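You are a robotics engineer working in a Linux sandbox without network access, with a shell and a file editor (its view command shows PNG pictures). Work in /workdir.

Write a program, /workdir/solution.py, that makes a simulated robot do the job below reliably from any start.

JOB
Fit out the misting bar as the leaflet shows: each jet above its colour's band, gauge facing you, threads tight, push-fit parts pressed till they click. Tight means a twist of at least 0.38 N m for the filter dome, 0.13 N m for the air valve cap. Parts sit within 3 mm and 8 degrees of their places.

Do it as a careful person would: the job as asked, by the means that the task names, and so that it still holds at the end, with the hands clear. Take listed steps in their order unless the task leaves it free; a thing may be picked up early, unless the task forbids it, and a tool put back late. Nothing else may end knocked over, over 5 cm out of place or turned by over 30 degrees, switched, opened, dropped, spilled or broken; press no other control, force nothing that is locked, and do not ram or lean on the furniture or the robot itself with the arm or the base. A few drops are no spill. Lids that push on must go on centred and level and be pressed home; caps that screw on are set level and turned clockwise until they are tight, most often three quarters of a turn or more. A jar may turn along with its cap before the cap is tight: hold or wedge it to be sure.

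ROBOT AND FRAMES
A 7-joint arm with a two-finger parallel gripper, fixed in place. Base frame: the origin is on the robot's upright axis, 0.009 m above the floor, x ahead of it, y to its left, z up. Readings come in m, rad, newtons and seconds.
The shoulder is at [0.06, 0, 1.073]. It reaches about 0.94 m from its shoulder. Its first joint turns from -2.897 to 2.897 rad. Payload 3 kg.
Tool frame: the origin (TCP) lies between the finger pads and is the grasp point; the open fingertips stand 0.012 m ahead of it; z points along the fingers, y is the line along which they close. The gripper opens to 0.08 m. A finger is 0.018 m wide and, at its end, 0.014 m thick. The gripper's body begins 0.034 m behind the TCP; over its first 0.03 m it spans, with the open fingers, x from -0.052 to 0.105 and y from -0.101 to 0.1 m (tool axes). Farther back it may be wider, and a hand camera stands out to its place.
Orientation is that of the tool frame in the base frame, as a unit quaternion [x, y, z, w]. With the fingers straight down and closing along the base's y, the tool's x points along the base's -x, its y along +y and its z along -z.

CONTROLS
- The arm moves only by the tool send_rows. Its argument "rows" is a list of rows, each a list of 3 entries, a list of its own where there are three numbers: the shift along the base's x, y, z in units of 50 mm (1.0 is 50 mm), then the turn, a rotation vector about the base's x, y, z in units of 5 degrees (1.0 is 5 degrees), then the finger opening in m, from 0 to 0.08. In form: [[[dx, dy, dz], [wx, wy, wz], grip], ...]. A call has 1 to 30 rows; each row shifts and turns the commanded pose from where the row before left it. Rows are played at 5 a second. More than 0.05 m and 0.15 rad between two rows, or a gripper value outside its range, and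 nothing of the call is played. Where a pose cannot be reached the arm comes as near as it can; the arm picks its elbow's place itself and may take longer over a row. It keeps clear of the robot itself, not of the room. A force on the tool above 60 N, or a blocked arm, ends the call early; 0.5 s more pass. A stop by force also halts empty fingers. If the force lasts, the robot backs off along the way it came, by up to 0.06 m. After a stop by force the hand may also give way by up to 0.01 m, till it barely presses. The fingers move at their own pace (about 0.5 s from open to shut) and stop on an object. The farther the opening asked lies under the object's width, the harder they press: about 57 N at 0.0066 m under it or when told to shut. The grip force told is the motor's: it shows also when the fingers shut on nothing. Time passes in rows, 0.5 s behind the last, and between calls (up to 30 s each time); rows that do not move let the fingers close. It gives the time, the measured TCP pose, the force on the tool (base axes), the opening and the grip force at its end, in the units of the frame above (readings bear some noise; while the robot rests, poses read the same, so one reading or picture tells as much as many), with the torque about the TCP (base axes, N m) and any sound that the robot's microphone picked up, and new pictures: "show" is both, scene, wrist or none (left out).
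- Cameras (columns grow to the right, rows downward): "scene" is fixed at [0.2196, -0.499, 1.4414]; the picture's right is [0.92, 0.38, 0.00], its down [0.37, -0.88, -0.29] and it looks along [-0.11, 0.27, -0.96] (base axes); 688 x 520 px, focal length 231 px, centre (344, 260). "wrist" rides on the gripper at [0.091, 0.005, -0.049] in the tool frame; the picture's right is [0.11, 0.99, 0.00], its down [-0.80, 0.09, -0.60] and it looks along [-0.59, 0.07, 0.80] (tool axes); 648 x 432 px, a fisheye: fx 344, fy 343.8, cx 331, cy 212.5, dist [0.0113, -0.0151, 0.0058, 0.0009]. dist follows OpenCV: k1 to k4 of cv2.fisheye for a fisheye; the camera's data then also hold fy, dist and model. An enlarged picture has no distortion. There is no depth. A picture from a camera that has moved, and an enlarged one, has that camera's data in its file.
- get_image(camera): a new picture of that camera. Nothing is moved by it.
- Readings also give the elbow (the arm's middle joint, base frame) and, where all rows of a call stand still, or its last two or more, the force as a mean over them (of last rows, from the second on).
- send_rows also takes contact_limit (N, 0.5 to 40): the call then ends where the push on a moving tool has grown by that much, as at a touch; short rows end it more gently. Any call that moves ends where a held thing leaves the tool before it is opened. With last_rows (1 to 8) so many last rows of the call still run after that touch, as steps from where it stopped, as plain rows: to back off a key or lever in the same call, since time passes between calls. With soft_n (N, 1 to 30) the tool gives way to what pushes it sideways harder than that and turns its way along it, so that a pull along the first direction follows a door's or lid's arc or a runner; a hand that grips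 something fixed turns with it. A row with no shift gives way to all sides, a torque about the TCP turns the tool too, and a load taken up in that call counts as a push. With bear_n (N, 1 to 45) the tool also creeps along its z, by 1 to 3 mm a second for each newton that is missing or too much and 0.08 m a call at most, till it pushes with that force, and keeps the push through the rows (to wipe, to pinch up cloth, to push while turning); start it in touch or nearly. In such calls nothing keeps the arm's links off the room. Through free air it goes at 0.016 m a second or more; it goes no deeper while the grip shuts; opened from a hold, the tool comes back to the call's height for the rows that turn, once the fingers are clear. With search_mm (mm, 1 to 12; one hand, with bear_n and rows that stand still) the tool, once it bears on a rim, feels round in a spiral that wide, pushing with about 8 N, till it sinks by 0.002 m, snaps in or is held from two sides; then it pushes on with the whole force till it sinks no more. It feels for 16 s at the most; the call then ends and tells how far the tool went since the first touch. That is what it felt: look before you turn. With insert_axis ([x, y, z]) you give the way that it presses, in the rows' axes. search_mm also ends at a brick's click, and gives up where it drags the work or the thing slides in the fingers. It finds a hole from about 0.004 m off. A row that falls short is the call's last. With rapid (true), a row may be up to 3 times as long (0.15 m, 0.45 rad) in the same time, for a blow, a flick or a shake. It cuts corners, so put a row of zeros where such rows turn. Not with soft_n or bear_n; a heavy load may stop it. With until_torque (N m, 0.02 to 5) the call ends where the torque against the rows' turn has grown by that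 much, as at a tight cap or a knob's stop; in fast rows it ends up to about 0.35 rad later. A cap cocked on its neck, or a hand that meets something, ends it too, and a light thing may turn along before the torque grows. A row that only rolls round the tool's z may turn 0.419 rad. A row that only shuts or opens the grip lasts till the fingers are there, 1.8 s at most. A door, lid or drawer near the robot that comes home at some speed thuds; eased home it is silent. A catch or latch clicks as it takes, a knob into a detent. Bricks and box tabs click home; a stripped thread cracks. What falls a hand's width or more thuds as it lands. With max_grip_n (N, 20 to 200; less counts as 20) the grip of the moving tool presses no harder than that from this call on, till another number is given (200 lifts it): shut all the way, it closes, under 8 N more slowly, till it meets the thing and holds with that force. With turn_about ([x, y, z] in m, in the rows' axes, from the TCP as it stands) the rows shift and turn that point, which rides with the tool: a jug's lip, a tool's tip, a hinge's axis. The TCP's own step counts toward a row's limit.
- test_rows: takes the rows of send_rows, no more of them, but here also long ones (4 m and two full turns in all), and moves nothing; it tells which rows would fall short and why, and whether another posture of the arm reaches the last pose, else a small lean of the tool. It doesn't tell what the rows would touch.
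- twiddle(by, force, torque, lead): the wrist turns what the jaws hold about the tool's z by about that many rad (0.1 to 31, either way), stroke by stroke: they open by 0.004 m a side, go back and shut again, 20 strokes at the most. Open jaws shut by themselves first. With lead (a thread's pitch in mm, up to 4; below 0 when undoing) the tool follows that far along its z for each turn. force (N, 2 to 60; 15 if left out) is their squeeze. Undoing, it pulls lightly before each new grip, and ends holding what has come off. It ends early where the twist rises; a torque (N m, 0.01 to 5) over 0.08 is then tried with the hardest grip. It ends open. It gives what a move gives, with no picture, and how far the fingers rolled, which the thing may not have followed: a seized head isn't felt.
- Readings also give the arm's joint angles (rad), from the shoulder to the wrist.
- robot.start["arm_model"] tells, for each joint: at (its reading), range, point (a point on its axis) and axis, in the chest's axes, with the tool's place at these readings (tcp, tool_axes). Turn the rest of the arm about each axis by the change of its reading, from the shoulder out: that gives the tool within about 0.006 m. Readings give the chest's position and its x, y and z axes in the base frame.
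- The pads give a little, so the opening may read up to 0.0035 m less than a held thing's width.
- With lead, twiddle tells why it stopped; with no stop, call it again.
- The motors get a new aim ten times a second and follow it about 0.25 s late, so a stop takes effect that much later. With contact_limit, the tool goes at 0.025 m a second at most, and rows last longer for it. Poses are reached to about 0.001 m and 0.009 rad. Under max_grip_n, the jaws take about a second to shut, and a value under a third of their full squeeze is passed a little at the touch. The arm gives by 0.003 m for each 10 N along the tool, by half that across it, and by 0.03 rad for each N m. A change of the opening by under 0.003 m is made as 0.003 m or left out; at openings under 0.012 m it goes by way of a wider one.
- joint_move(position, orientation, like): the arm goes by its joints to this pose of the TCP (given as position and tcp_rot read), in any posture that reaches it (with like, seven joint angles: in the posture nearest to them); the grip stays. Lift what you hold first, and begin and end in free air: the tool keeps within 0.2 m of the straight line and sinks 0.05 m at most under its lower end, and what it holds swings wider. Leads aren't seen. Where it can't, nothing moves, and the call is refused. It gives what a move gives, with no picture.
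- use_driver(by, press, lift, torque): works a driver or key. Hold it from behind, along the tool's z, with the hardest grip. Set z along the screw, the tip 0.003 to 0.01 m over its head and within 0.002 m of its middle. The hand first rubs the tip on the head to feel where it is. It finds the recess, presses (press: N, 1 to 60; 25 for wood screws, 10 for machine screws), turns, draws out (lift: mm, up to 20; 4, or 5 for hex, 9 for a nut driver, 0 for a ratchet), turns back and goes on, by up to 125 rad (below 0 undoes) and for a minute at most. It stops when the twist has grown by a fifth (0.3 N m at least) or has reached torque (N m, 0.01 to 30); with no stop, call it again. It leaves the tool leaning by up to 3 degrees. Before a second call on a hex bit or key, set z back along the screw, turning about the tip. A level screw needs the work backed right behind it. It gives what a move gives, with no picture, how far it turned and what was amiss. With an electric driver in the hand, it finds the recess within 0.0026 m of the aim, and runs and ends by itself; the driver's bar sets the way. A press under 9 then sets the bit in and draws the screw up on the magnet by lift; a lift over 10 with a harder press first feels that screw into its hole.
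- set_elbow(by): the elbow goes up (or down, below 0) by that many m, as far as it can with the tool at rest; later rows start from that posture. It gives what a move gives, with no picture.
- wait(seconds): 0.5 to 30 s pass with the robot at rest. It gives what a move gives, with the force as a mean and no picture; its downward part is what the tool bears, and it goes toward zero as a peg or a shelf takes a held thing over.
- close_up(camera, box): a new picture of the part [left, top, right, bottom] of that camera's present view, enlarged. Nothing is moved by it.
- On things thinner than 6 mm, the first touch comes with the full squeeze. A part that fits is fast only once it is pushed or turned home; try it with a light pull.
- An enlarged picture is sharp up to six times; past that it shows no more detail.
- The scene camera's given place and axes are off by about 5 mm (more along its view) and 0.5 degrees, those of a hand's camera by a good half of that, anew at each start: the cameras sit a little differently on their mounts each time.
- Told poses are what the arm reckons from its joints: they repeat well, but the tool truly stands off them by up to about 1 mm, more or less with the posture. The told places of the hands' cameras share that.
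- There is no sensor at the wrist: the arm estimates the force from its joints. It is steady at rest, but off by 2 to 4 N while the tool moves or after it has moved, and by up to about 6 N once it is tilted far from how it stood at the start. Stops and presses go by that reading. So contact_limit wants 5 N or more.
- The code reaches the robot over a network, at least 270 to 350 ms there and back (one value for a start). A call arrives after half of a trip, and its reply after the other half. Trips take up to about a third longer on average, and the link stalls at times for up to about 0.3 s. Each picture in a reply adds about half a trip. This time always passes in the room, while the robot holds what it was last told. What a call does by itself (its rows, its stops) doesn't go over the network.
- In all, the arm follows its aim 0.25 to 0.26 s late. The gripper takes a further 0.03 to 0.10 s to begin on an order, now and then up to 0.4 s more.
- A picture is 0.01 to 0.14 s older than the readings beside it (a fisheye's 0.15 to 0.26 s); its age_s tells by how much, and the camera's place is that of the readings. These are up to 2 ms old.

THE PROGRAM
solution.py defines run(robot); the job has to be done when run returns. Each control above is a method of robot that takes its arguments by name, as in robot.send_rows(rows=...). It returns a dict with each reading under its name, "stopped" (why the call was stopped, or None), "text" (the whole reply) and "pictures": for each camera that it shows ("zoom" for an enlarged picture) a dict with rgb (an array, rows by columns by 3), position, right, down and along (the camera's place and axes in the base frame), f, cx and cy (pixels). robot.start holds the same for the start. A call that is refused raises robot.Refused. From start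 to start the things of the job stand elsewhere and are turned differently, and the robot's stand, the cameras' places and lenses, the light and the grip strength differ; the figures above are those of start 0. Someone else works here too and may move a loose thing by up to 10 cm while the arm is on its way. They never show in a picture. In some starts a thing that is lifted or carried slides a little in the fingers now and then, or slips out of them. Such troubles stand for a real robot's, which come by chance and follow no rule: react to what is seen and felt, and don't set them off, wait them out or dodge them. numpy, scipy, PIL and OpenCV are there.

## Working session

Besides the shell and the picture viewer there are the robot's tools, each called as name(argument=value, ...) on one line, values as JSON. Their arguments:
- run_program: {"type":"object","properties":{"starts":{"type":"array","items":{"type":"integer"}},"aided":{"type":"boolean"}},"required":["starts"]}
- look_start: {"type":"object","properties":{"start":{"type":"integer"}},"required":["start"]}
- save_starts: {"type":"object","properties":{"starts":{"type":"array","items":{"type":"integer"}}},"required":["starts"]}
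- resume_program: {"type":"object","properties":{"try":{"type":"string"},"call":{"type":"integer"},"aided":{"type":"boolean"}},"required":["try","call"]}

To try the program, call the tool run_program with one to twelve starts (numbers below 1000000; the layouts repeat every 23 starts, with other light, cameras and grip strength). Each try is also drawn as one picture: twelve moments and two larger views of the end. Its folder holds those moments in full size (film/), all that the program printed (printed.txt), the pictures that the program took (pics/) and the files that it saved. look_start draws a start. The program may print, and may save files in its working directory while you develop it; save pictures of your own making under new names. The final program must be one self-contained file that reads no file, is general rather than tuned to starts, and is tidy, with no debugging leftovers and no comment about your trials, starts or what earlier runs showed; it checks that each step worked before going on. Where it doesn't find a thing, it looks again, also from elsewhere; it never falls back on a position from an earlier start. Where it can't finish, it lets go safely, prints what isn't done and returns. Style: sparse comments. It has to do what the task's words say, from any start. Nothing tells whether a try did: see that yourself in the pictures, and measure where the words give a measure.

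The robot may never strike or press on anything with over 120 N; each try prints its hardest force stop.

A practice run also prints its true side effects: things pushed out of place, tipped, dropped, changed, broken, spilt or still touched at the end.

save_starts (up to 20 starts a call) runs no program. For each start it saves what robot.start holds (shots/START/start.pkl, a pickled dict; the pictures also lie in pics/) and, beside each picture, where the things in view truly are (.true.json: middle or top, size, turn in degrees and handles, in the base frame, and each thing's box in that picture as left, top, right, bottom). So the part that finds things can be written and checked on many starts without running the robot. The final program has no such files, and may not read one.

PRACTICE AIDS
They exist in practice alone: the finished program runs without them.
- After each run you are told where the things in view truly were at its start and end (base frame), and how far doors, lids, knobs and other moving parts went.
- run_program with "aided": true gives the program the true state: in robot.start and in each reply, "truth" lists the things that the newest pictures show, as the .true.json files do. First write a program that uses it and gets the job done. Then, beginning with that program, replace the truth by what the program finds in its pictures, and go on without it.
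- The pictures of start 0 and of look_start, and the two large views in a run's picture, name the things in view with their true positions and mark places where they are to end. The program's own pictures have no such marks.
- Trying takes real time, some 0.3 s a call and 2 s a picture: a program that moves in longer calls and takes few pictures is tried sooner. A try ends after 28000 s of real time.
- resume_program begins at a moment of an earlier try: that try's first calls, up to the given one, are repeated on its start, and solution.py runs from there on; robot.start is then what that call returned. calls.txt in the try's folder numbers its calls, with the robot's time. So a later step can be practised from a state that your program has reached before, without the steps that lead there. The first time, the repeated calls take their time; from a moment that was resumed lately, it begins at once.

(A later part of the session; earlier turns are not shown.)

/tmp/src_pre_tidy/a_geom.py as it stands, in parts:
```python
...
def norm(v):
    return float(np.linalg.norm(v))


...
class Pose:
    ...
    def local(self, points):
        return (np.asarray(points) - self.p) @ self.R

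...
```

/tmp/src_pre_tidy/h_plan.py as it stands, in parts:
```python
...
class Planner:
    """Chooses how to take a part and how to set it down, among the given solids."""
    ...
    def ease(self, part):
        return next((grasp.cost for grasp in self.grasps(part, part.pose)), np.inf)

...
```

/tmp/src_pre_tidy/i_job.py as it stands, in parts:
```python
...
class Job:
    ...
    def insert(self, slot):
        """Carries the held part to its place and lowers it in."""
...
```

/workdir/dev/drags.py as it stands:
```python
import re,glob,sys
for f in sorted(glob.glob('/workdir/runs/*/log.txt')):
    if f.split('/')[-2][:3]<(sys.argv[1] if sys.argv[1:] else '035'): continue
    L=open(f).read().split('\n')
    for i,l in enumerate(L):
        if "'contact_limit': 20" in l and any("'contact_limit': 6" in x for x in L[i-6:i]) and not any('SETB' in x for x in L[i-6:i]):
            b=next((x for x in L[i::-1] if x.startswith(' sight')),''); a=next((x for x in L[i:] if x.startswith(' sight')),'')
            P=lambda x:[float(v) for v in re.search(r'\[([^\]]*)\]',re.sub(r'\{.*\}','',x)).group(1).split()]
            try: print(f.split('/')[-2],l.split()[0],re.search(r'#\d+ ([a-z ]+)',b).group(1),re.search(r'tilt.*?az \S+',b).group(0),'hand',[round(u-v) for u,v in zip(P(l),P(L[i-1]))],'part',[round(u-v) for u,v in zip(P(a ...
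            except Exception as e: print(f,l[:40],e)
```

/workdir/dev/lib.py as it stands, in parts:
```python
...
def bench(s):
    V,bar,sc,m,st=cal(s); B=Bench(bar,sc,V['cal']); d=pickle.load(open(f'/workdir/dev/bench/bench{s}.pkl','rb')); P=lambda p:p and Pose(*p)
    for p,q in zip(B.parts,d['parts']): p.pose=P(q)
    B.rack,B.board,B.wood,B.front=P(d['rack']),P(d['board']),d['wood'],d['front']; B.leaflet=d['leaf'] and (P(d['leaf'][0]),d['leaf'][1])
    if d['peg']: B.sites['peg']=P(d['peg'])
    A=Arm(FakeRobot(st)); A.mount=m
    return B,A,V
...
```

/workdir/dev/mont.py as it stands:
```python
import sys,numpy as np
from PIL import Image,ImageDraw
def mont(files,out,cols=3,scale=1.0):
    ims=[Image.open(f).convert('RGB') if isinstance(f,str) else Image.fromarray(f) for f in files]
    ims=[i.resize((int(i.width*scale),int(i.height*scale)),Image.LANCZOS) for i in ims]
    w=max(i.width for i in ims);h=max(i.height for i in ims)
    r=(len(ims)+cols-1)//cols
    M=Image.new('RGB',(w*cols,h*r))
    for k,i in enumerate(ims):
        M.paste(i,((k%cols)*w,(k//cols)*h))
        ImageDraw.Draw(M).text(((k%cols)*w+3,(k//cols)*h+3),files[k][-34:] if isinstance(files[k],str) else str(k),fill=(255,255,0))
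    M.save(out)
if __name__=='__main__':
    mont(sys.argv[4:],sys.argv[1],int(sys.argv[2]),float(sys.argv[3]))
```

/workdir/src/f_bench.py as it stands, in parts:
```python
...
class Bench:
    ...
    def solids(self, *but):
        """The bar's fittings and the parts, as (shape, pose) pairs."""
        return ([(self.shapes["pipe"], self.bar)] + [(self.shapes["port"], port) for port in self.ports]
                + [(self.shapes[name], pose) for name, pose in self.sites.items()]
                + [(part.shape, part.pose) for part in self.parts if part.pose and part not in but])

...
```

```bash
cd /workdir; python dev/drags.py 035; grep -n -m40 "" runs/064_start283/log.txt | tail -22
```

```text
044_start53 #41 red jet  tilt 89.8 az -35 hand [0, -7, 0] part [1, -4, 0] 0.94 w0.0
044_start53 #56 red jet  tilt 89.9 az -34 hand [4, -3, 0] part [6, -3, 0] 0.94 w0.0
044_start59 #52 blue jet  tilt 89.9 az 141 hand [23, -17, 0] part [20, -10, 0] 0.98 w0.0
044_start67 #40 spreader  tilt 0.4 az -157 hand [-29, -33, 0] part [-30, -32, 0] 0.87 w0.0
049_start101 #745 riser  tilt 84.9 az -128 hand [-6, -3, 0] part [-7, 4, 4] 0.92 w0.0
049_start101 #757 riser  tilt 98.1 az -128 hand [-7, -9, -1] part [-3, -2, 0] 0.91 w0.0
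049_start101 #769 riser  tilt 99.3 az -129 hand [-2, -6, -1] part [-1, -1, 0] 0.90 w0.0
049_start101 #780 riser  tilt 99.3 az -129 hand [-2, -6, -1] part [-1, 0, -1] 0.91 w0.0
049_start101 #791 riser  tilt 99.3 az -129 hand [0, -5, 0] part [-1, -2, 0] 0.91 w0.0
049_start101 #811 riser  tilt 77.8 az 144 hand [-5, -7, 0] part [-3, -2, -1] 0.95 w0.0
049_start101 #830 riser  tilt 97.3 az -128 hand [-5, -2, 0] part [-3, 0, 0] 0.93 w0.0
049_start101 #958 riser  tilt 98.2 az -129 hand [-6, 0, 0] part [-3, 1, 0] 0.92 w0.0
049_start101 #985 riser  tilt 98.6 az -129 hand [6, -4, 0] part [4, -2, 0] 0.92 w0.0
049_start101 #1779 red jet  tilt 102.3 az 90 hand [-2, 45, -1] part [3, 75, -2] 0.98 w0.0
049_start101 #2043 spreader  tilt 79.4 az -91 hand [7, 8, 1] part [0, 0, 0] 0.84 w0.0
049_start101 #2057 spreader  tilt 79.4 az -91 hand [9, 8, 1] part [0, 0, 0] 0.83 w0.0
049_start101 #2071 spreader  tilt 79.4 az -91 hand [-10, 8, -5] part [-4, 0, 0] 0.80 w0.0
049_start101 #2084 spreader  tilt 77.3 az -97 hand [-9, 9, -4] part [0, 1, 0] 0.83 w0.0
049_start101 #2097 spreader  tilt 77.3 az -97 hand [-4, 7, -4] part [0, 1, 0] 0.81 w0.0
049_start101 #2110 spreader  tilt 77.3 az -97 hand [-6, 5, -3] part [-1, 0, 0] 0.83 w0.0
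049_start101 #2124 spreader  tilt 79.4 az -99 hand [10, 6, -5] part [1, 0, 0] 0.84 w0.0
049_start101 #2137 spreader  tilt 77.3 az -97 hand [11, 6, -5] part [0, 0, 0] 0.83 w0.0
049_start101 #2150 spreader  tilt 77.2 az -97 hand [11, 6, -4] part [0, 0, 0] 0.83 w0.0
049_start101 #2163 spreader  tilt 77.2 az -97 hand [-6, 6, -4] part [-2, 0, 0] 0.82 w0.0
049_start101 #2177 spreader  tilt 79.4 az -100 hand [10, 6, -5] part [1, 0, -1] 0.83 w0.0
049_start101 #2190 spreader  tilt 77.3 az -97 hand [-5, 5, -3] part [-1, 1, 0] 0.83 w0.0
049_start101 #2203 spreader  tilt 79.4 az -100 hand [-6, 5, -2] part [-3, 0, 0] 0.89 w0.0
049_start101 #2216 spreader  tilt 79.4 az -104 hand [8, 5, 2] part [5, 4, 0] 0.86 w0.0
049_start101 #2335 spreader  tilt 77.0 az -5 hand [-45, -3, -5] part [-5, -8, 3] 0.29 w0.0
049_start103 #67 float  tilt 90.7 az 170 hand [8, 8, 0] part [10, 8, 0] 1.00 w0.0
049_start103 #113 float  tilt 89.6 az 171 hand [8, 9, 0] part [8, 5, 0] 1.00 w0.0
049_start103 #223 float  tilt 89.7 az 171 hand [7, 9, 0] part [8, 5, 0] 1.00 w0.0
049_start103 #237 float  tilt 89.7 az 171 hand [9, 7, 0] part [-24, 7, 0] 1.00 w0.0
049_start103 #249 spreader  tilt 0.3 az -108 hand [17, 24, 0] part [18, 25, 1] 0.85 w0.0
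049_start103 #569 riser  tilt 88.5 az 168 hand [-5, 9, 0] part [-7, 6, 0] 0.97 w0.0
049_start103 #602 riser  tilt 89.4 az 167 hand [-1, 6, 0] part [-2, 5, 0] 0.95 w0.0
049_start104 #344 riser  tilt 89.9 az -173 hand [5, 11, 0] part [4, 8, 0] 0.96 w0.0
049_start104 #356 riser  tilt 89.9 az -174 hand [4, 10, 0] part [6, 6, 0] 0.97 w0.0
049_start104 #367 riser  tilt 90.0 az -174 hand [-7, 9, 0] part [-7, 5, 0] 0.97 w0.0
049_start112 #458 riser  tilt 88.3 az 17 hand [-2, 8, 0] part [0, 3, 0] 0.98 w0.0
049_start112 #491 riser  tilt 88.1 az 17 hand [-9, 5, 0] part [-9, 2, 0] 0.98 w0.0
049_start112 #504 riser  tilt 87.9 az 16 hand [-16, 1, 0] part [-14, 1, 0] 0.98 w0.0
049_start112 #829 red jet  tilt 89.9 az 19 hand [-20, -20, -6] part [23, -8, 1] 0.46 w0.0
049_start112 #906 red jet  tilt 90.1 az 11 hand [169, 83, 29] part [1, -2, 0] 0.97 w0.0
049_start112 #933 red jet  tilt 90.3 az 7 hand [166, 84, 28] part [6, 2, 0] 0.97 w0.0
049_start112 #1107 red jet  tilt 89.9 az -116 hand [85, -102, 31] part [-46, -13, 0] 1.00 w0.0
049_start92 #71 red jet  tilt 92.1 az -31 hand [-12, 15, 7] part [-4, 6, 0] 0.96 w0.0
049_start92 #537 riser  tilt 94.9 az -169 hand [-15, -14, -4] part [-4, -8, -8] 0.91 w0.0
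049_start92 #550 riser  tilt 91.9 az -170 hand [-39, -18, 0] part [-33, -8, 0] 0.95 w0.0
049_start92 #564 riser  tilt 90.3 az -169 hand [-11, -13, 0] part [-11, -8, 0] 0.96 w0.0
049_start92 #577 riser  tilt 90.2 az -169 hand [-5, -10, 0] part [-7, -3, 0] 0.96 w0.0
049_start92 #589 riser  tilt 90.1 az -169 hand [1, -6, 0] part [0, -9, 0] 0.96 w0.0
049_start92 #602 riser  tilt 90.2 az -169 hand [4, -5, 0] part [5, -1, 0] 0.95 w0.0
049_start92 #614 riser  tilt 90.2 az -169 hand [1, -7, 0] part [1, 2, 1] 0.95 w0.0
049_start92 #626 riser  tilt 90.2 az -169 hand [2, -6, 0] part [2, -2, 0] 0.94 w0.0
049_start92 #639 riser  tilt 90.2 az -169 hand [1, -6, 0] part [1, -3, 0] 0.95 w0.0
049_start92 #652 riser  tilt 101.8 az -131 hand [-34, -30, -4] part [-18, -8, -3] 0.87 w0.0
049_start92 #664 riser  tilt 100.2 az -121 hand [-13, -13, -2] part [-3, -3, -1] 0.90 w0.0
049_start92 #676 riser  tilt 100.6 az -121 hand [-15, -12, -1] part [-7, -2, 0] 0.86 w0.0
049_start92 #688 riser  tilt 100.2 az -121 hand [-8, -8, -1] part [-2, -2, -1] 0.93 w0.0
049_start92 #700 riser  tilt 100.3 az -120 hand [-3, -4, -1] part [-1, -1, 0] 0.93 w0.0
049_start92 #711 riser  tilt 100.3 az -120 hand [-4, -4, 0] part [0, -2, -1] 0.94 w0.0
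049_start92 #821 riser  tilt 100.7 az -120 hand [-5, -5, -3] part [0, -3, -4] 0.88 w0.0
049_start92 #834 riser  tilt 96.1 az -122 hand [-4, -4, 0] part [-2, -2, 0] 0.88 w0.0
049_start92 #1228 green jet  tilt 90.0 az 17 hand [-11, -12, 4] part [-7, -2, 0] 0.94 w0.0
049_start92 #1242 green jet  tilt 90.2 az 6 hand [19, 0, -3] part [-2, -8, 1] 0.96 w0.0
049_start92 #1692 spreader  tilt 176.8 az 88 hand [-27, 2, 0] part [-28, 11, 0] 0.95 w0.0
049_start92 #1705 spreader  tilt 176.5 az 89 hand [-7, -10, 0] part [3, 5, -1] 0.95 w0.0
052_start115 #66 red jet  tilt 89.5 az -33 hand [-5, 10, 4] part [3, 2, 0] 0.96 w0.0
052_start115 #75 red jet  tilt 89.5 az -29 hand [-6, 5, 0] part [-4, 5, 0] 0.98 w0.0
052_start117 #40 spreader  tilt 0.3 az 38 hand [6, -12, 2] part [8, -38, 2] 0.48 w0.0
052_start137 #40 blue jet  tilt 90.4 az 156 hand [-43, 11, -4] part [-43, 11, 0] 0.00 w0.0
052_start137 #56 blue jet  tilt 89.6 az 159 hand [-8, 10, 2] part [1, 1, 1] 0.98 w0.0
052_start137 #346 blue jet  tilt 89.9 az 159 hand [0, 6, 1] part [7, 16, 0] 0.98 w0.0
054_start144 #475 riser  tilt 89.8 az 176 hand [6, -9, -1] part [8, 1, 0] 0.95 w0.0
054_start144 #488 riser  tilt 90.1 az 177 hand [7, -10, 0] part [8, -7, 0] 0.98 w0.0
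054_start144 #501 riser  tilt 90.2 az 177 hand [5, -10, 0] part [6, -6, 0] 0.97 w0.0
054_start144 #574 riser  tilt 90.6 az -180 hand [254, -63, 25] part [-6, -4, 0] 0.98 w0.0
054_start144 #587 riser  tilt 90.2 az -179 hand [240, -74, 23] part [-7, -6, 0] 0.98 w0.0
054_start145 #40 red jet  tilt 89.7 az -35 hand [0, -7, 0] part [1, -4, 0] 0.96 w0.0
054_start145 #138 ring  tilt 1.4 az 54 hand [-2, 2, 0] part [0, 0, 0] 0.94 w0.0
054_start145 #151 ring  tilt 1.3 az 56 hand [-13, 4, 0] part [-9, 1, 0] 0.90 w0.0
054_start145 #164 ring  tilt 1.0 az 72 hand [-1, 1, 0] part [0, 0, 0] 0.90 w0.0
054_start145 #177 ring  tilt 1.1 az 77 hand [-3, 2, 0] part [0, 0, 0] 0.90 w0.0
054_start145 #189 ring  tilt 1.0 az 77 hand [-4, 3, 0] part [-3, 0, 0] 0.91 w0.0
054_start145 #201 ring  tilt 1.1 az 92 hand [-6, 3, 0] part [-2, 3, 1] 0.94 w0.0
054_start151 #68 blue jet  tilt 90.2 az 141 hand [24, -18, -5] part [-2, 2, 0] 0.02 w0.0
054_start151 #84 blue jet  tilt 90.4 az 147 hand [5, -17, 1] part [-6, -15, 0] 0.95 w0.0
054_start157 #327 gauge  tilt 92.3 az 102 hand [-13, -1, 0] part [-13, -1, 0] 1.16 w0.0
054_start159 #42 spreader  tilt 0.3 az 51 hand [-30, -32, 0] part [-30, -32, 0] 0.86 w0.0
059_start161 #73 red jet  tilt 89.6 az -34 hand [-13, 15, 7] part [-12, 18, 0] 0.00 w0.0
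059_start168 #41 red jet  tilt 89.6 az -35 hand [-2, -6, 1] part [-1, -3, 1] 0.97 w0.0
059_start174 #53 blue jet  tilt 90.4 az 141 hand [10, -18, -5] part [-1, 2, 0] 0.95 w0.0
059_start174 #64 blue jet  tilt 89.8 az 163 hand [21, -13, 3] part [21, -13, 0] 0.00 w0.0
059_start182 #41 spreader  tilt 0.2 az 76 hand [-31, -31, 0] part [-31, -32, 0] 0.86 w0.0
061_start253 #55 red jet  tilt 89.5 az -32 hand [-4, 18, 5] part [-7, 0, 2] 0.98 w0.0
061_start255 #40 spreader  tilt 0.2 az 20 hand [-5, -10, 0] part [-6, -11, 0] 0.86 w0.0
061_start275 #41 blue jet  tilt 89.3 az 156 hand [-16, 4, 0] part [2, 1, 0] 0.94 w0.0
061_start275 #51 blue jet  tilt 89.1 az 155 hand [-44, 11, -4] part [-42, 16, 0] 0.00 w0.0
061_start275 #66 blue jet  tilt 89.0 az 155 hand [-19, 4, -4] part [-33, 10, 1] 0.39 w0.0
061_start275 #82 blue jet  tilt 89.6 az 157 hand [-12, 15, 0] part [-2, 6, -1] 0.96 w80.0
061_start275 #92 blue jet  tilt 89.3 az 172 hand [-44, 11, -4] part [-41, 16, 0] 0.00 w80.0
062_start145 #49 red jet  tilt 89.6 az -24 hand [-4, -6, 0] part [-3, -3, 1] 0.98 w0.0
064_start283 #50 red jet  tilt 89.8 az -4 hand [-1, -8, 0] part [0, 6, 0] 0.99 w0.0
064_start283 #61 red jet  tilt 89.9 az -4 hand [-7, -9, 1] part [4, -1, 1] 0.98 w79.4
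/workdir/runs/064_start283/log.txt   #72 send 16 {'contact_limit': 20} t189 'NoneType' object has no attribute 'group'
064_start283 #88 red jet  tilt 90.3 az -8 hand [4, -10, 1] part [3, -37, -7] 0.37 w80.0
064_start289 #52 blue jet  tilt 90.2 az 141 hand [10, -18, -4] part [-2, 2, 1] 0.97 w0.0
064_start289 #62 blue jet  tilt 90.3 az 146 hand [10, -18, -4] part [-2, 1, 0] 0.98 w0.0
064_start289 #72 blue jet  tilt 90.3 az 152 hand [10, -18, -4] part [-2, -3, 0] 0.94 w0.0
064_start297 #40 spreader  tilt 0.3 az 92 hand [-31, -32, 0] part [-30, -32, 0] 0.83 w0.0
064_start298 #49 red jet  tilt 90.3 az 174 hand [-6, 10, -3] part [-6, 4, 0] 0.98 w0.0
19:  #38 send 9 {'contact_limit': 9} t102 [122.6 -33.3  31.9] F [ 1. -1.  3.] w80.0 g0.1   
20:  #39 send 9 {'contact_limit': 8} t104 [145.1 -39.6  31.9] F [-1. -2. -0.] w80.0 g0.0   
21:  #40 send 6  t106 [144.6 -39.6  76.7] F [-1. -0.  0.] w80.0 g0.1   
22:  #41 send 4  t108 [145.  -39.3 114.1] F [ 1. -1. -0.] w80.0 g0.0   
23:  #42 send 11  t111 [224.7 -54.3 180.7] F [ 0. -0.  1.] w80.0 g0.2   
24: sight#43 red jet 1.00 [191.  -29.3  16.1] tilt 89.9 az -4 moved [-7.8 -0.3  0.7]
25:  #44 send 7  t118 [220.4 -46.9 181.6] F [ 1. -2.  1.] w80.0 g0.0   
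26: sight#45 red jet 0.99 [191.3 -29.3  16.2] tilt 89.8 az -4 moved [0.3 0.  0.1]
27:  #46 send 11  t124 [198.1 -35.1  76.6] F [ 1. -1.  1.] w0.0 g25.8   
28:  #47 send 24 {'contact_limit': 6} t130 [198.2 -34.7  36.4] F [ 0. -1.  2.] w0.0 g26.0 TOUCH  
29:  #48 send 2  t131 [198.2 -35.1  36.4] F [ 1. -0.  4.] w0.0 g25.9   
30:  #49 send 2  t132 [198.2 -34.2  36.5] F [-0. -3. 10.] w0.0 g25.7   
31:  #50 send 4 {'contact_limit': 20} t134 [197.  -41.8  36.1] F [ 2. -0.  8.] w0.0 g25.5   
32:  #51 send 6  t136 [196.2 -43.1  76.9] F [ 0. -0. -0.] w0.0 g26.2   
33:  #52 send 4  t138 [196.2 -43.1 113.5] F [ 1. -1.  0.] w0.0 g25.9   
34:  #53 send 10  t141 [219.3 -53.3 181.3] F [-1. -1. -0.] w80.0 g0.1   
35: sight#54 red jet 0.99 [191.2 -23.6  16.1] tilt 89.8 az -4 moved [ 1.1 12.1 -0.1]
36:  #55 send 7  t146 [219.8 -41.3 181.5] F [ 1. -2.  0.] w80.0 g0.1   
37: sight#56 red jet 0.99 [191.1 -23.4  15.8] tilt 89.9 az -4 moved [-0.1  0.2 -0.3]
38:  #57 send 10  t150 [252.8 -41.1  84.1] F [1. 0. 1.] w80.0 g0.1   
39:  #58 send 24 {'contact_limit': 6} t156 [252.  -40.6  44.2] F [-1. -0.  2.] w80.0 g0.0 TOUCH  
40:  #59 send 2  t157 [252.  -41.2  43.9] F [ 0. -0.  4.] w80.0 g0.1   
```

View /tmp/a.png

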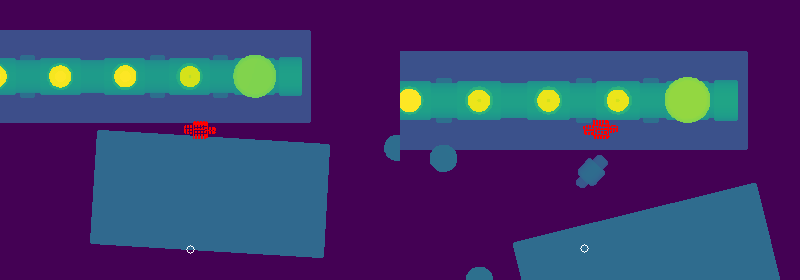

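```bash
cd /workdir; cat > dev/c1.py <<'E'
import sys; sys.path.insert(0,'/workdir/dev')
from lib import *
from itertools import combinations
for s in range(23):
    B,A,V=bench(s)
    for part in B.parts:
        if not part.pose: continue
        e=Planner(A,B,B.solids(part)).ease(part)
        if e>2.5:
            near=sorted([p for p in B.parts if p.pose and p is not part and p.kind!='ring'],key=lambda p:norm(p.pose.p-part.pose.p))[:5]
            print(s,part.name,B.bar.local(part.pose.p)*1e3,'ease %.2f'%e,[(p.name,round(norm(p.pose.p-part.pose.p)*1e3),'%.2f'%Planner(A,B,B.solids(part,*near[:i+1])).ease(part)) for i,p in enumerate(near)],flush=True)
E
time python dev/c1.py
```

```text
0 red jet [143.5623  86.1154   7.3067] ease 3.50 [('green jet', 126, '3.50'), ('riser', 169, '3.50'), ('riser', 197, '3.50'), ('riser', 240, '3.50'), ('cartridge', 256, '3.50')]
2 spreader [369.0491 -54.9915  -0.5057] ease inf [('riser', 73, '0.66'), ('riser', 115, '0.66'), ('orange jet', 165, '0.66'), ('riser', 170, '0.66'), ('blue jet', 195, '0.66')]
2 spreader [-99.9687 -27.4378   7.9704] ease inf [('spreader', 75, 'inf'), ('gauge', 149, 'inf'), ('spreader', 163, 'inf'), ('dome', 182, 'inf'), ('red jet', 218, 'inf')]
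2 orange jet [209.4962 -97.0439   5.782 ] ease inf [('riser', 44, '1.37'), ('riser', 69, '1.21'), ('riser', 79, '1.21'), ('red jet', 103, '1.21'), ('riser', 135, '1.21')]
5 spreader [-133.7302  -64.9172   -1.1289] ease inf [('gauge', 80, '1.83'), ('cartridge', 88, '0.60'), ('green jet', 151, '0.60'), ('spreader', 164, '0.60'), ('spreader', 183, '0.60')]
6 blue jet [  9.3445 -14.4584  14.765 ] ease 3.04 [('spreader', 99, '3.04'), ('gauge', 152, '3.04'), ('riser', 180, '3.04'), ('spreader', 186, '3.04'), ('cartridge', 225, '3.04')]
7 green jet [307.9954 -47.2025  15.0382] ease 4.59 [('riser', 47, '2.26'), ('riser', 75, '1.32'), ('spreader', 99, '1.32'), ('riser', 127, '1.32'), ('red jet', 134, '1.32')]
7 red jet [175.9757 -22.5814  15.6872] ease inf [('riser', 66, 'inf'), ('riser', 78, 'inf'), ('riser', 99, '3.06'), ('green jet', 134, '3.06'), ('riser', 149, '3.06')]
8 green jet [192.3851 -59.6372   8.0378] ease 2.54 [('riser', 89, '1.54'), ('riser', 102, '1.54'), ('riser', 118, '1.40'), ('riser', 145, '1.40'), ('spreader', 145, '1.40')]
8 red jet [271.3696 150.7862   8.3361] ease 2.71 [('float', 224, '2.71'), ('green jet', 225, '2.71'), ('blue jet', 247, '2.71'), ('riser', 274, '2.71'), ('riser', 284, '2.71')]
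13 blue jet [110.9707 -31.5872  14.012 ] ease inf [('spreader', 96, 'inf'), ('spreader', 143, 'inf'), ('cartridge', 150, 'inf'), ('riser', 160, 'inf'), ('riser', 168, 'inf')]
15 blue jet [ 34.771  -64.9557   5.7738] ease 3.05 [('spreader', 68, '3.05'), ('riser', 112, '3.05'), ('spreader', 154, '3.05'), ('riser', 165, '3.05'), ('red jet', 188, '3.05')]
15 red jet [222.7022 -74.6261   6.4916] ease inf [('riser', 53, '2.07'), ('riser', 59, '2.07'), ('cap', 84, '2.07'), ('riser', 97, '1.56'), ('riser', 107, '1.56')]
16 spreader [258.8024 -68.8099  -0.4977] ease inf [('riser', 58, '1.05'), ('float', 77, '1.05'), ('riser', 80, '0.23'), ('riser', 92, '0.23'), ('riser', 134, '0.23')]
17 blue jet [ 253.3918 -103.033     6.8354] ease inf [('riser', 38, '1.42'), ('riser', 56, '1.42'), ('riser', 88, '1.42'), ('riser', 114, '1.42'), ('green jet', 140, '1.42')]
17 green jet [126.1045 -45.5517  15.9635] ease 2.94 [('riser', 90, '2.56'), ('red jet', 94, '2.56'), ('riser', 121, '2.56'), ('blue jet', 140, '2.56'), ('cartridge', 145, '2.56')]
20 orange jet [ 76.5877 -51.8834   6.6059] ease 2.53 [('spreader', 44, '2.53'), ('riser', 89, '2.53'), ('gauge', 127, '2.53'), ('riser', 132, '1.66'), ('green jet', 176, '1.66')]
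21 spreader [-204.6478   -1.8613   -0.5654] ease inf [('dome', 104, 'inf'), ('gauge', 129, 'inf'), ('spreader', 129, 'inf'), ('spreader', 240, 'inf'), ('red jet', 271, 'inf')]
21 orange jet [314.1153 -76.24     6.3259] ease 3.20 [('riser', 59, '1.46'), ('blue jet', 74, '1.46'), ('riser', 85, '1.46'), ('cap', 100, '1.46'), ('green jet', 113, '1.46')]
21 red jet [59.6342 55.4243  6.9915] ease 2.97 [('spreader', 185, '2.97'), ('spreader', 202, '2.97'), ('riser', 204, '2.97'), ('riser', 232, '2.97'), ('riser', 269, '2.97')]
22 blue jet [ 88.162  -96.7005   8.0219] ease inf [('riser', 30, 'inf'), ('red jet', 44, '2.96'), ('riser', 65, '2.96'), ('spreader', 107, '2.96'), ('riser', 127, '2.96')]
22 orange jet [256.1077 -51.3601   7.228 ] ease inf [('riser', 75, '2.71'), ('riser', 84, '2.09'), ('red jet', 132, '2.09'), ('riser', 132, '2.09'), ('blue jet', 174, '2.09')]
22 red jet [131.8363 -95.9166   7.1634] ease inf [('riser', 33, 'inf'), ('blue jet', 44, 'inf'), ('riser', 58, 'inf'), ('riser', 85, '2.58'), ('orange jet', 132, '2.58')]
real	2m23.515s
user	2m57.727s
sys	0m1.233s
```

```bash
cd /workdir; cat dev/mc2.py; echo ------; cat dev/mc3.py; echo -----; cat dev/t6.py; grep -n "def support" -A14 src/f_bench.py; grep -n "def slabs" -A22 src/f_bench.py; grep -n "^class Part" -A22 src/f_bench.py
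```

```text
from mc import *
DROP=os.environ.get('DROP')
def snap(B): return [dict(p.__dict__) for p in B.parts]
def back(B,S):
    for p,d in zip(B.parts,S): p.__dict__.update(d)
def dump(B,k,i,f): pickle.dump((k,i,state(B)),open(f,'wb'))
def load(f):
    k,i,S=pickle.load(open(f,'rb')); B,A,V=bench(k%23)
    for p,(a,R,ft) in zip(B.parts,S): p.pose,p.fitted=Pose(a,R),ft
    part=B.parts[i]; slots=B.slots(); return B,A,part,slots[sum(p.fitted for p in B.parts)]
def solve(J,part,slot):
    J.out=[]; J.cur=slot
    for _ in range(8):
        if not part.fitted: J.advance(part,slot)
    return part.fitted and not any('NONE' in o for o in J.out)
def one(k):
    B,A,V=bench(k%23); t=time.time(); J=Dry(A,B); rng=np.random.default_rng(k); bad=[]; n=0
    for si,slot in enumerate(J.slots):
        J.cur=slot; J.move_out(slot); S=snap(B); J.fill(slot); E=snap(B)
        i=next(i for i,(a,b) in enumerate(zip(S,E)) if a['fitted']!=b['fitted']); part=B.parts[i]
        if DROP or part.kind not in('riser','ring'):
            back(B,S); m=part.pose(part.shape.middle); R0=part.pose.R; po=None
            for _ in range(200):
                R=R0
                if DROP:
                    W=[R for R,f in B.stances(part) if f is None]; ly=[R for R in W if abs(R[2,2])<.7]; ot=[R for R in W if abs(R[2,2])>.99 and part.kind!='gauge']
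                    W=ot if ot and (not ly or rng.random()<dict(cap=.8,spreader=.5).get(part.kind,.2)) else ly; R=W[rng.integers(len(W))]
                po=place(B,A,part,m+heading(rng.uniform(0,7))*rng.uniform(0.0 if DROP else .04,.1),turn(UP*rng.uniform(0,7))@R)
                if po: break
            if po:
                part.pose=po; n+=1; f='cases/%s%d_%d.pkl'%('d' if DROP else 'm',k,si); dump(B,k,i,f)
                if solve(J,part,slot): os.remove(f)
                else: bad.append('%d:%s%s t%.0f'%(si,part.kind,(B.bar.local(po(part.shape.middle))*1e3).round().astype(int),np.degrees(angle(po.axis,UP))))
            back(B,E)
    print(k,n,'%.0fs'%(time.time()-t),' '.join(bad),flush=True)
if __name__=='__main__':
    from multiprocessing import Pool
    cv2.setNumThreads(0); a=sys.argv[1:]; os.makedirs('cases',exist_ok=True)
    Pool(2).map(one,range(*map(int,a[0].split(':'))),1)
------
from mc2 import *
def one(f):
    B,A,part,slot=load(f); J=Dry(A,B); slot=J.slots[sum(p.fitted for p in B.parts)]; po=part.pose; t=time.time(); ok=solve(J,part,slot)
    return ok,'%s %s%s t%.0f %.0fs %s'%(f[6:-4],part.kind,(B.bar.local(po(part.shape.middle))*1e3).round().astype(int),np.degrees(angle(po.axis,UP)),time.time()-t,'' if ok else 'FAIL')+' '.join(o[:14] for o in J.out if 'NONE' not in o)
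if __name__=='__main__':
    from multiprocessing import Pool
    cv2.setNumThreads(0); r=Pool(2).map(one,['cases/%s.pkl'%a for a in sys.argv[1:]] or sorted(glob.glob('cases/*.pkl')),1)
    print(sum(ok for ok,_ in r),"of",len(r)); print("\n".join(" ".join(s.split())[:110] for ok,s in r if not ok or sys.argv[1:]))
-----
from lib import *
class Dry(Job):
    def __init__(s,A,B): s.arm,s.bench,s.slots,s.out,s.held=A,B,B.slots(),[],None
    def take(s,part,choose):
        plan=choose(s.planner(part))
        if not plan: s.out.append('NONE:%s%s'%(part.name,(s.bench.bar.local(part.pose(part.shape.middle))*1e3).round())); raise Setback('')
        g,rest=plan; s.p=part
        if g.cost>2.2 or (rest and (g.cost>1 or s.cur.name!=part.name)): s.out.append('%s%s:%s%.1f%s'%('' if s.cur.name==part.name else '@%d'%s.slots.index(s.cur),part.kind[:3],'D' if rest else '',g.cost,''))
        return rest
    def inspect(s,*a): pass
    def tour(s,*a): raise Setback("")
    def set_down(s,rest): s.p.pose=rest
    def slide(s,part):
        plan=s.planner(part).slide(part)
        if plan: s.out.append(("PUSH" if plan[3] else "DRAG")+"@%d%s%s"%(s.slots.index(s.cur),part.name,(plan[2]@s.bench.bar.R*1e3).round())); part.pose=part.pose.shifted(plan[2])
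        return bool(plan)
    def attempt(s,f):
        try: f()
        except Setback: pass
    def advance(s,part,slot):
        if part.pose:
            if s.planner(part).ease(part)==np.inf:
                try: return s.make_room(part)
                except Setback: pass
            try: rest=s.take(part,lambda P:P.next_move(part,slot))
            except Setback: rest=None
            if rest: return s.set_down(rest)
        part.pose,part.fitted=slot.seat,True
def one(s):
    B,A,V=bench(s); t=time.time(); J=Dry(A,B)
    for slot in J.slots: J.cur=slot; J.fill(slot)
    print(s,'%.0fs'%(time.time()-t),' '.join(J.out),flush=True)
if __name__=='__main__':
    from multiprocessing import Pool
    cv2.setNumThreads(0)
    Pool(2).map(one,[int(a) for a in sys.argv[1:]] or range(23),1)
119:    def support(self, point):
120-        tops = [high[2] for frame, (low, high) in self.slabs()
121-                if np.all(((frame.local(point) > low) & (frame.local(point) < high))[:2])]
122-        return self.level + max(tops, default=0)
123-
124-    def solids(self, *but):
125-        """The bar's fittings and the parts, as (shape, pose) pairs."""
126-        return ([(self.shapes["pipe"], self.bar)] + [(self.shapes["port"], port) for port in self.ports]
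127-                + [(self.shapes[name], pose) for name, pose in self.sites.items()]
128-                + [(part.shape, part.pose) for part in self.parts if part.pose and part not in but])
129-
130-    def around(self, part, point):
131-        return [(shape, pose) for shape, pose in self.solids(part) if norm(pose(shape.middle) - point) < shape.reach + 0.1]
132-
133-    def holder(self, part, pose):
114:    def slabs(self):
115-        """The flat things on the bench, each as a frame and two corners in it."""
116-        known = [(self.bar, PLATE), (self.rack, RACK), (self.board, BOARD)] + [(self.bar, clamp) for clamp in CLAMPS]
117-        return [(frame, corners * self.mm) for frame, corners in known if frame]
118-
119-    def support(self, point):
120-        tops = [high[2] for frame, (low, high) in self.slabs()
121-                if np.all(((frame.local(point) > low) & (frame.local(point) < high))[:2])]
122-        return self.level + max(tops, default=0)
123-
124-    def solids(self, *but):
125-        """The bar's fittings and the parts, as (shape, pose) pairs."""
126-        return ([(self.shapes["pipe"], self.bar)] + [(self.shapes["port"], port) for port in self.ports]
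127-                + [(self.shapes[name], pose) for name, pose in self.sites.items()]
128-                + [(part.shape, part.pose) for part in self.parts if part.pose and part not in but])
129-
130-    def around(self, part, point):
131-        return [(shape, pose) for shape, pose in self.solids(part) if norm(pose(shape.middle) - point) < shape.reach + 0.1]
132-
133-    def holder(self, part, pose):
134-        """What hides some of a part that stands in the rack or on the peg."""
135-        foot = HOLDER_LEVEL.get(part.kind, np.inf) * self.mm + self.level
136-        if pose.axis[2] < 0.9 or abs(pose.p[2] - foot) > 7 * MM:
25:class Part:
26-    def __init__(self, kind, colour, shape):
27-        self.kind, self.colour, self.shape = kind, colour, shape
28-        self.name = f"{colour} jet" if kind == "jet" else kind
29-        self.pose = self.hue = self.last = self.safe_at = None
30-        self.fitted = self.handled = self.offered = self.cornered = False
31-        self.setbacks = self.efforts = 0
32-        self.shunned = []
33-
34-    def rolls(self):
35-        return abs(self.pose.axis[2]) < 0.7 and self.kind != "gauge"
36-
37-
38-class Slot:
39-    """The place of one part: in or on the mouth of its host, a (shape, pose) pair."""
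40-
41-    def __init__(self, kind, host, mm, name=None):
42-        self.kind, self.host, self.name = kind, host, name or kind
43-        self.depth = HANDLING[kind].depth * mm
44-        self.mouth = host[1](UP * host[0].height)
45-        self.seat = Pose(self.mouth - UP * self.depth, host[1].R)
46-
47-    def rise(self, pose):
```

```bash
cd /workdir/dev; cat mc.py; ls cases | wc -l; ls cases | tr '\n' ' '
```

```text
from t6 import *
import os
def state(B): return [(p.pose.p,p.pose.R,p.fitted) for p in B.parts]
if not os.path.exists('pool.pkl'):
    pool={}
    for s in range(23):
        B,A,V=bench(s)
        for p in B.parts: pool.setdefault(p.kind,[]).append(B.bar.local(p.pose(p.shape.middle))*[1,1,0])
    pickle.dump(pool,open('pool.pkl','wb'))
POOL=pickle.load(open('pool.pkl','rb'))
def place(B,A,part,m,R):
    sh=part.shape; m=np.array([*m[:2],B.support(m)])
    po=Pose(m-(R@sh.middle)*[1,1,0]-UP*(sh.points@R[2]).min(),R); pts=po(sh.points[::3])
    if norm((m-A.shoulder)[:2])>0.875 or B.bar.local(m)[1]<B.front+0.015 or m[2]>B.level+.012: return None
    if any(B.support(q+d)>max(q[2],m[2])+1e-4 or (B.support(q)<m[2] and q[2]<m[2]+.002) for q in pts[::4] for d in (0,.004*unit((q-m)*[1,1,0]))): return None
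    from scipy.spatial import cKDTree
    T=cKDTree(pts)
    for s,p in B.solids(part):
        if norm(p(s.middle)-m)<s.reach+sh.reach+.05 and T.query(p(s.skin[::3]))[0].min()<(.004 if s is B.shapes['pipe'] else .008): return None
    lf=B.leaflet_face(.01)
    if len(lf) and cKDTree(pts[:,:2]).query(lf[:,:2])[0].min()<.012: return None
    return po
def layout(k):
    rng=np.random.default_rng(k); B,A,V=bench(k%23); loose=[p for p in B.parts if p.kind not in('riser','ring')]
    for p in loose: p.pose=None
    for p in loose:
        while not p.pose:
            R=turn(UP*rng.uniform(0,7))@(B.stances(p)[-1][0] if p.kind in('jet','dome','gauge') else np.eye(3))
            if p.kind=='gauge' and rng.random()<.5: R=R@turn(UP*np.pi)
            p.pose=place(B,A,p,B.bar(POOL[p.kind][rng.integers(len(POOL[p.kind]))]+rng.uniform(-.02,.02,3)*[1,1,0]),R)
    return B,A
def one(k):
    B,A=layout(k); t=time.time(); J=Dry(A,B)
    for slot in J.slots: J.cur=slot; J.fill(slot)
    print(k,'%.0fs'%(time.time()-t),' '.join(o for o in dict.fromkeys(J.out) if o[:4] in('NONE','DRAG','PUSH')),flush=True)
if __name__=='__main__':
    from multiprocessing import Pool
    cv2.setNumThreads(0); a=sys.argv[1:]
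    Pool(2).map(one,range(*map(int,a[0].split(':'))) if ':' in a[0] else map(int,a),1)
66
```

```bash
cd /workdir; grep -h "slipped out" runs/0{38,44,52,59,61,64}_*/log.txt | sort | uniq -c | sort -rn; for f in runs/0{52,59,61,64}_*/log.txt; do n=$(grep -c "slipped out" $f); [ $n -gt 0 ] && echo $f $n $(grep -h "left the tool" $f | sed 's/F \[.*w/ w/' | cut -c1-70 | tr '\n' ';'); done; grep -n "" runs/064_start284/log.txt | sed -n '/slot 11/,+28p' | head -40 | cut -c1-170
```

```text
     10 SETBACK check_hold the ring has slipped out of the fingers
      3 SETBACK check_hold the red jet has slipped out of the fingers
      3 SETBACK check_hold the orange jet has slipped out of the fingers
      3 SETBACK check_hold the green jet has slipped out of the fingers
      3 SETBACK check_hold the gauge has slipped out of the fingers
      1 SETBACK check_hold the float has slipped out of the fingers
      1 SETBACK check_hold the dome has slipped out of the fingers
      1 SETBACK check_hold the blue jet has slipped out of the fingers
runs/052_start115/log.txt 1 #86 send 30 t239 [187.7 53.3 115.6] w 9: the held thing left the ;
runs/052_start125/log.txt 1 #72 send 2 {'max_grip_n': 200} t167 [-248.4 -198. 28.7] w 2: the; #384 send 30 t930 [ 87.8 -131.6 151.4] w 14: the held thing left;
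runs/052_start126/log.txt 2 #92 send 2 {'max_grip_n': 200} t197 [-299.7 -140.9 28.5] w 2: the; #129 send 2 {'max_grip_n': 200} t245 [-299.9 -141.3 28.7] w 2: th; #148 send 2 {'max_grip_n': 200} t270 [-299.5 -140.8 28.7] w 2: th; #155 send 2 {'max_grip_n': 200} t279 [-299.5 -141.3 28.7] w 2: th; #200 send 2 {'max_grip_n': 200} t350 [-299.8 -140.8 28.5] w 2: th; #237 send 2 {'max_grip_n': 200} t397 [-300. -140.8 28.8] w 2: th; #520 send 30 t1071 [ 162.2 -107.2 156.2] w 20: the held thing lef;
runs/059_start161/log.txt 1 #57 send 30 t158 [272.9 77.8 121.2] w 12: the held thing left the; #136 send 2 {'max_grip_n': 200} t389 [-252.1 -126.7 31.4] w 2: th;
runs/059_start179/log.txt 1 #67 send 2 {'max_grip_n': 200} t145 [-232.5 -185.7 28.6] w 2: the; #191 send 6 {'contact_limit': 40} t522 [-255.8 51.6 38.3] w 6: ;
runs/059_start182/log.txt 1 #310 send 30 t774 [390.5 -46.8 155.1] w 8: the held thing left the;
runs/061_start256/log.txt 2 #189 send 30 t541 [ -56.2 -205. 142.3] w 7: the held thing left ; #218 send 6 {'contact_limit': 40} t612 [-64.1 -0.6 125.8] w 6: the;
runs/061_start262/log.txt 1
runs/061_start265/log.txt 2 #60 send 2 {'max_grip_n': 200} t124 [-176.3 -190.1 28.8] w 2: the; #91 send 2 {'max_grip_n': 200} t168 [-177.2 -189.9 28.4] w 2: the; #98 send 2 {'max_grip_n': 200} t177 [-176.9 -189.8 28.3] w 2: the; #396 send 30 t893 [ 91.8 -55.8 155.7] w 21: the held thing left th;
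runs/064_start283/log.txt 1 #127 send 2 {'max_grip_n': 200} t310 [-250.9 -165.6 29.1] w 2: th; #134 send 2 {'max_grip_n': 200} t319 [-250.7 -165.5 29. ] w 2: th; #180 send 2 {'max_grip_n': 200} t378 [-251.3 -165.8 29.6] w 2: th; #409 send 12 t1080 [ 325.5 -220.6 46.6] w 6: the held thing left;
runs/064_start284/log.txt 2 #77 send 2 {'max_grip_n': 200} t180 [-205. -159.1 30.8] w 2: the; #87 send 2 {'max_grip_n': 200} t192 [-204.8 -159.1 30.6] w 2: the; #158 send 30 t397 [ -9.4 -159.8 122.7] w 5: the held thing left ; #339 send 29 t856 [112.9 -31.9 170.5] w 20: the held thing left th;
runs/064_start289/log.txt 1 #135 send 2 {'max_grip_n': 200} t311 [-178.8 -226.7 29.1] w 2: th; #163 send 2 {'max_grip_n': 200} t348 [-178.1 -226.6 29.4] w 2: th; #200 send 2 {'max_grip_n': 200} t398 [-177.9 -226.7 28.9] w 2: th; #237 send 2 {'max_grip_n': 200} t446 [-177.8 -226.2 29. ] w 2: th;
runs/064_start296/log.txt 1 #357 send 30 t918 [ 88.7 -102.6 153.7] w 18: the held thing left;
341:== #320 slot 11 orange jet [ 231.2 -261.8    7.1] tilt 87.2 az 7
342:  #321 send 22  t810 [ 247.7 -260.1   52.2] F [-0. -0.  3.] w49.6 g0.0   
343: sight#322 orange jet 1.00 [ 231.3 -262.2    8.8] tilt 89.5 az 6 moved [ 0.1 -0.4  1.7]
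344:  #323 send 3  t812 [ 247.7 -260.8   40.2] F [-1. -0.  3.] w49.6 g0.1   
345:  #324 send 9 {'contact_limit': 9} t815 [ 247.9 -260.2   12.4] F [-1. -1.  5.] w49.6 g0.1   
346:  #325 send 2 {'max_grip_n': 20} t817 [ 247.9 -260.2   12.4] F [-1. -1.  5.] w32.5 g16.7   
347:  #326 send 6 {'contact_limit': 40} t819 [ 247.5 -260.4   36.2] F [ 0. -0.  2.] w32.5 g16.4   
348:  #327 send 20  t824 [ 435.8 -226.5   32.4] F [-1.  1.  3.] w32.5 g16.3   
349: hold#328 orange jet 0.97 d [-0.26  0.1   0.71] rot [-0.14  0.08 -0.34] grip [-0.26  0.15  3.99]
350:  #329 send 8 {'contact_limit': 7} t827 [ 435.7 -226.    12.6] F [-1. -0.  4.] w32.5 g16.3   
351:  #330 send 2 {'max_grip_n': 200} t828 [ 435.8 -226.1   12.6] F [-0. -0.  3.] w42.5 g0.1   
352:  #331 send 6  t830 [ 435.3 -225.8   56.9] F [-1.  1.  0.] w42.5 g0.0   
353:== #331 slot 11 orange jet [ 419.9 -219.3    9.2] tilt 90.0 az -24
354:  #332 send 23  t836 [ 438.8 -227.8   55.1] F [-3.  1.  3.] w45.6 g0.1   
355: sight#333 orange jet 0.98 [ 424.4 -210.6    8.7] tilt 89.8 az -23 moved [ 4.5  8.7 -0.5]
356:  #334 send 3  t838 [ 443.6 -219.4   42.9] F [-1.  1.  3.] w34.4 g0.1   
357:  #335 send 9 {'contact_limit': 9} t841 [ 442.9 -217.2   14.9] F [-1. -1.  3.] w34.4 g0.0   
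358:  #336 send 2 {'max_grip_n': 36} t843 [ 443.  -217.    15.1] F [-0. -0.  2.] w17.0 g33.4   
359:  #337 send 6 {'contact_limit': 40} t845 [ 443.1 -217.3   39.1] F [-0. -1.  0.] w17.0 g33.2   
360:  #338 send 30  t852 [ 271.5 -121.8  171.6] F [1. 1. 2.] w17.0 g32.7   
361:  #339 send 29  t856 [112.9 -31.9 170.5] F [0. 2. 2.] w0.0 g2.4 stopped in row 20: the held thing left the tool thud 
362:  #340 send 9  t859 [ 69.4  -6.7 159.8] F [-0.  0.  3.] w0.0 g2.5   
363:SETBACK check_hold the orange jet has slipped out of the fingers
364:  #341 send 2  t860 [ 69.4  -6.7 159.9] F [-0.  0.  3.] w0.0 g2.2   
365:  #342 send 2 {'max_grip_n': 200} t862 [ 69.4  -6.7 159.9] F [-0.  0.  3.] w9.9 g0.0   
366:  #343 send 8 {'contact_limit': 20} t864 [ 69.4  -7.2 192. ] F [ 0. -1.  2.] w9.9 g0.0   
367:== #343 slot 11 orange jet None
368:  #344 send 15  t868 [ 93.2 -32.7 246.9] F [-1. -0.  3.] w80.0 g0.0   
369:  #346 send 10  t872 [174.9 -39.4 175.7] F [0. 0. 3.] w80.0 g0.0   
377:== #352 slot 11 orange jet [174.9 -29.   16. ] tilt 90.4 az 3
378:  #353 send 9  t892 [178.  -43.6 175.8] F [1. 1. 4.] w80.0 g0.0   
379: sight#354 orange jet 0.98 [174.6 -29.6  16.9] tilt 89.8 az 3 moved [-0.3 -0.6  0.9]
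380:  #355 send 7  t925 [177.6 -43.6 177. ] F [0. 2. 4.] w80.0 g0.0   
381: sight#356 orange jet 0.99 [174.6 -29.8  17.2] tilt 89.8 az 3 moved [ 0.  -0.2  0.3]
382:SETBACK advance there is no room to grip the orange jet
383:  #357 send 2  t927 [177.6 -43.6 177. ] F [0. 2. 4.] w80.0 g0.0   
384:  #358 send 2 {'max_grip_n': 200} t928 [177.6 -43.6 177. ] F [0. 2. 4.] w80.0 g0.0   
385:  #359 send 8 {'contact_limit': 20} t931 [177.4 -43.6 209.7] F [-1.  1.  1.] w80.0 g0.0   
386:  #360 send 16  t935 [ 405.8 -146.8  334.7] F [-1. -1.  2.] w80.0 g0.1   
387:  #362 send 15  t939 [ 163.1 -120.8  332.7] F [-0.  1.  1.] w80.0 g0.1   
```

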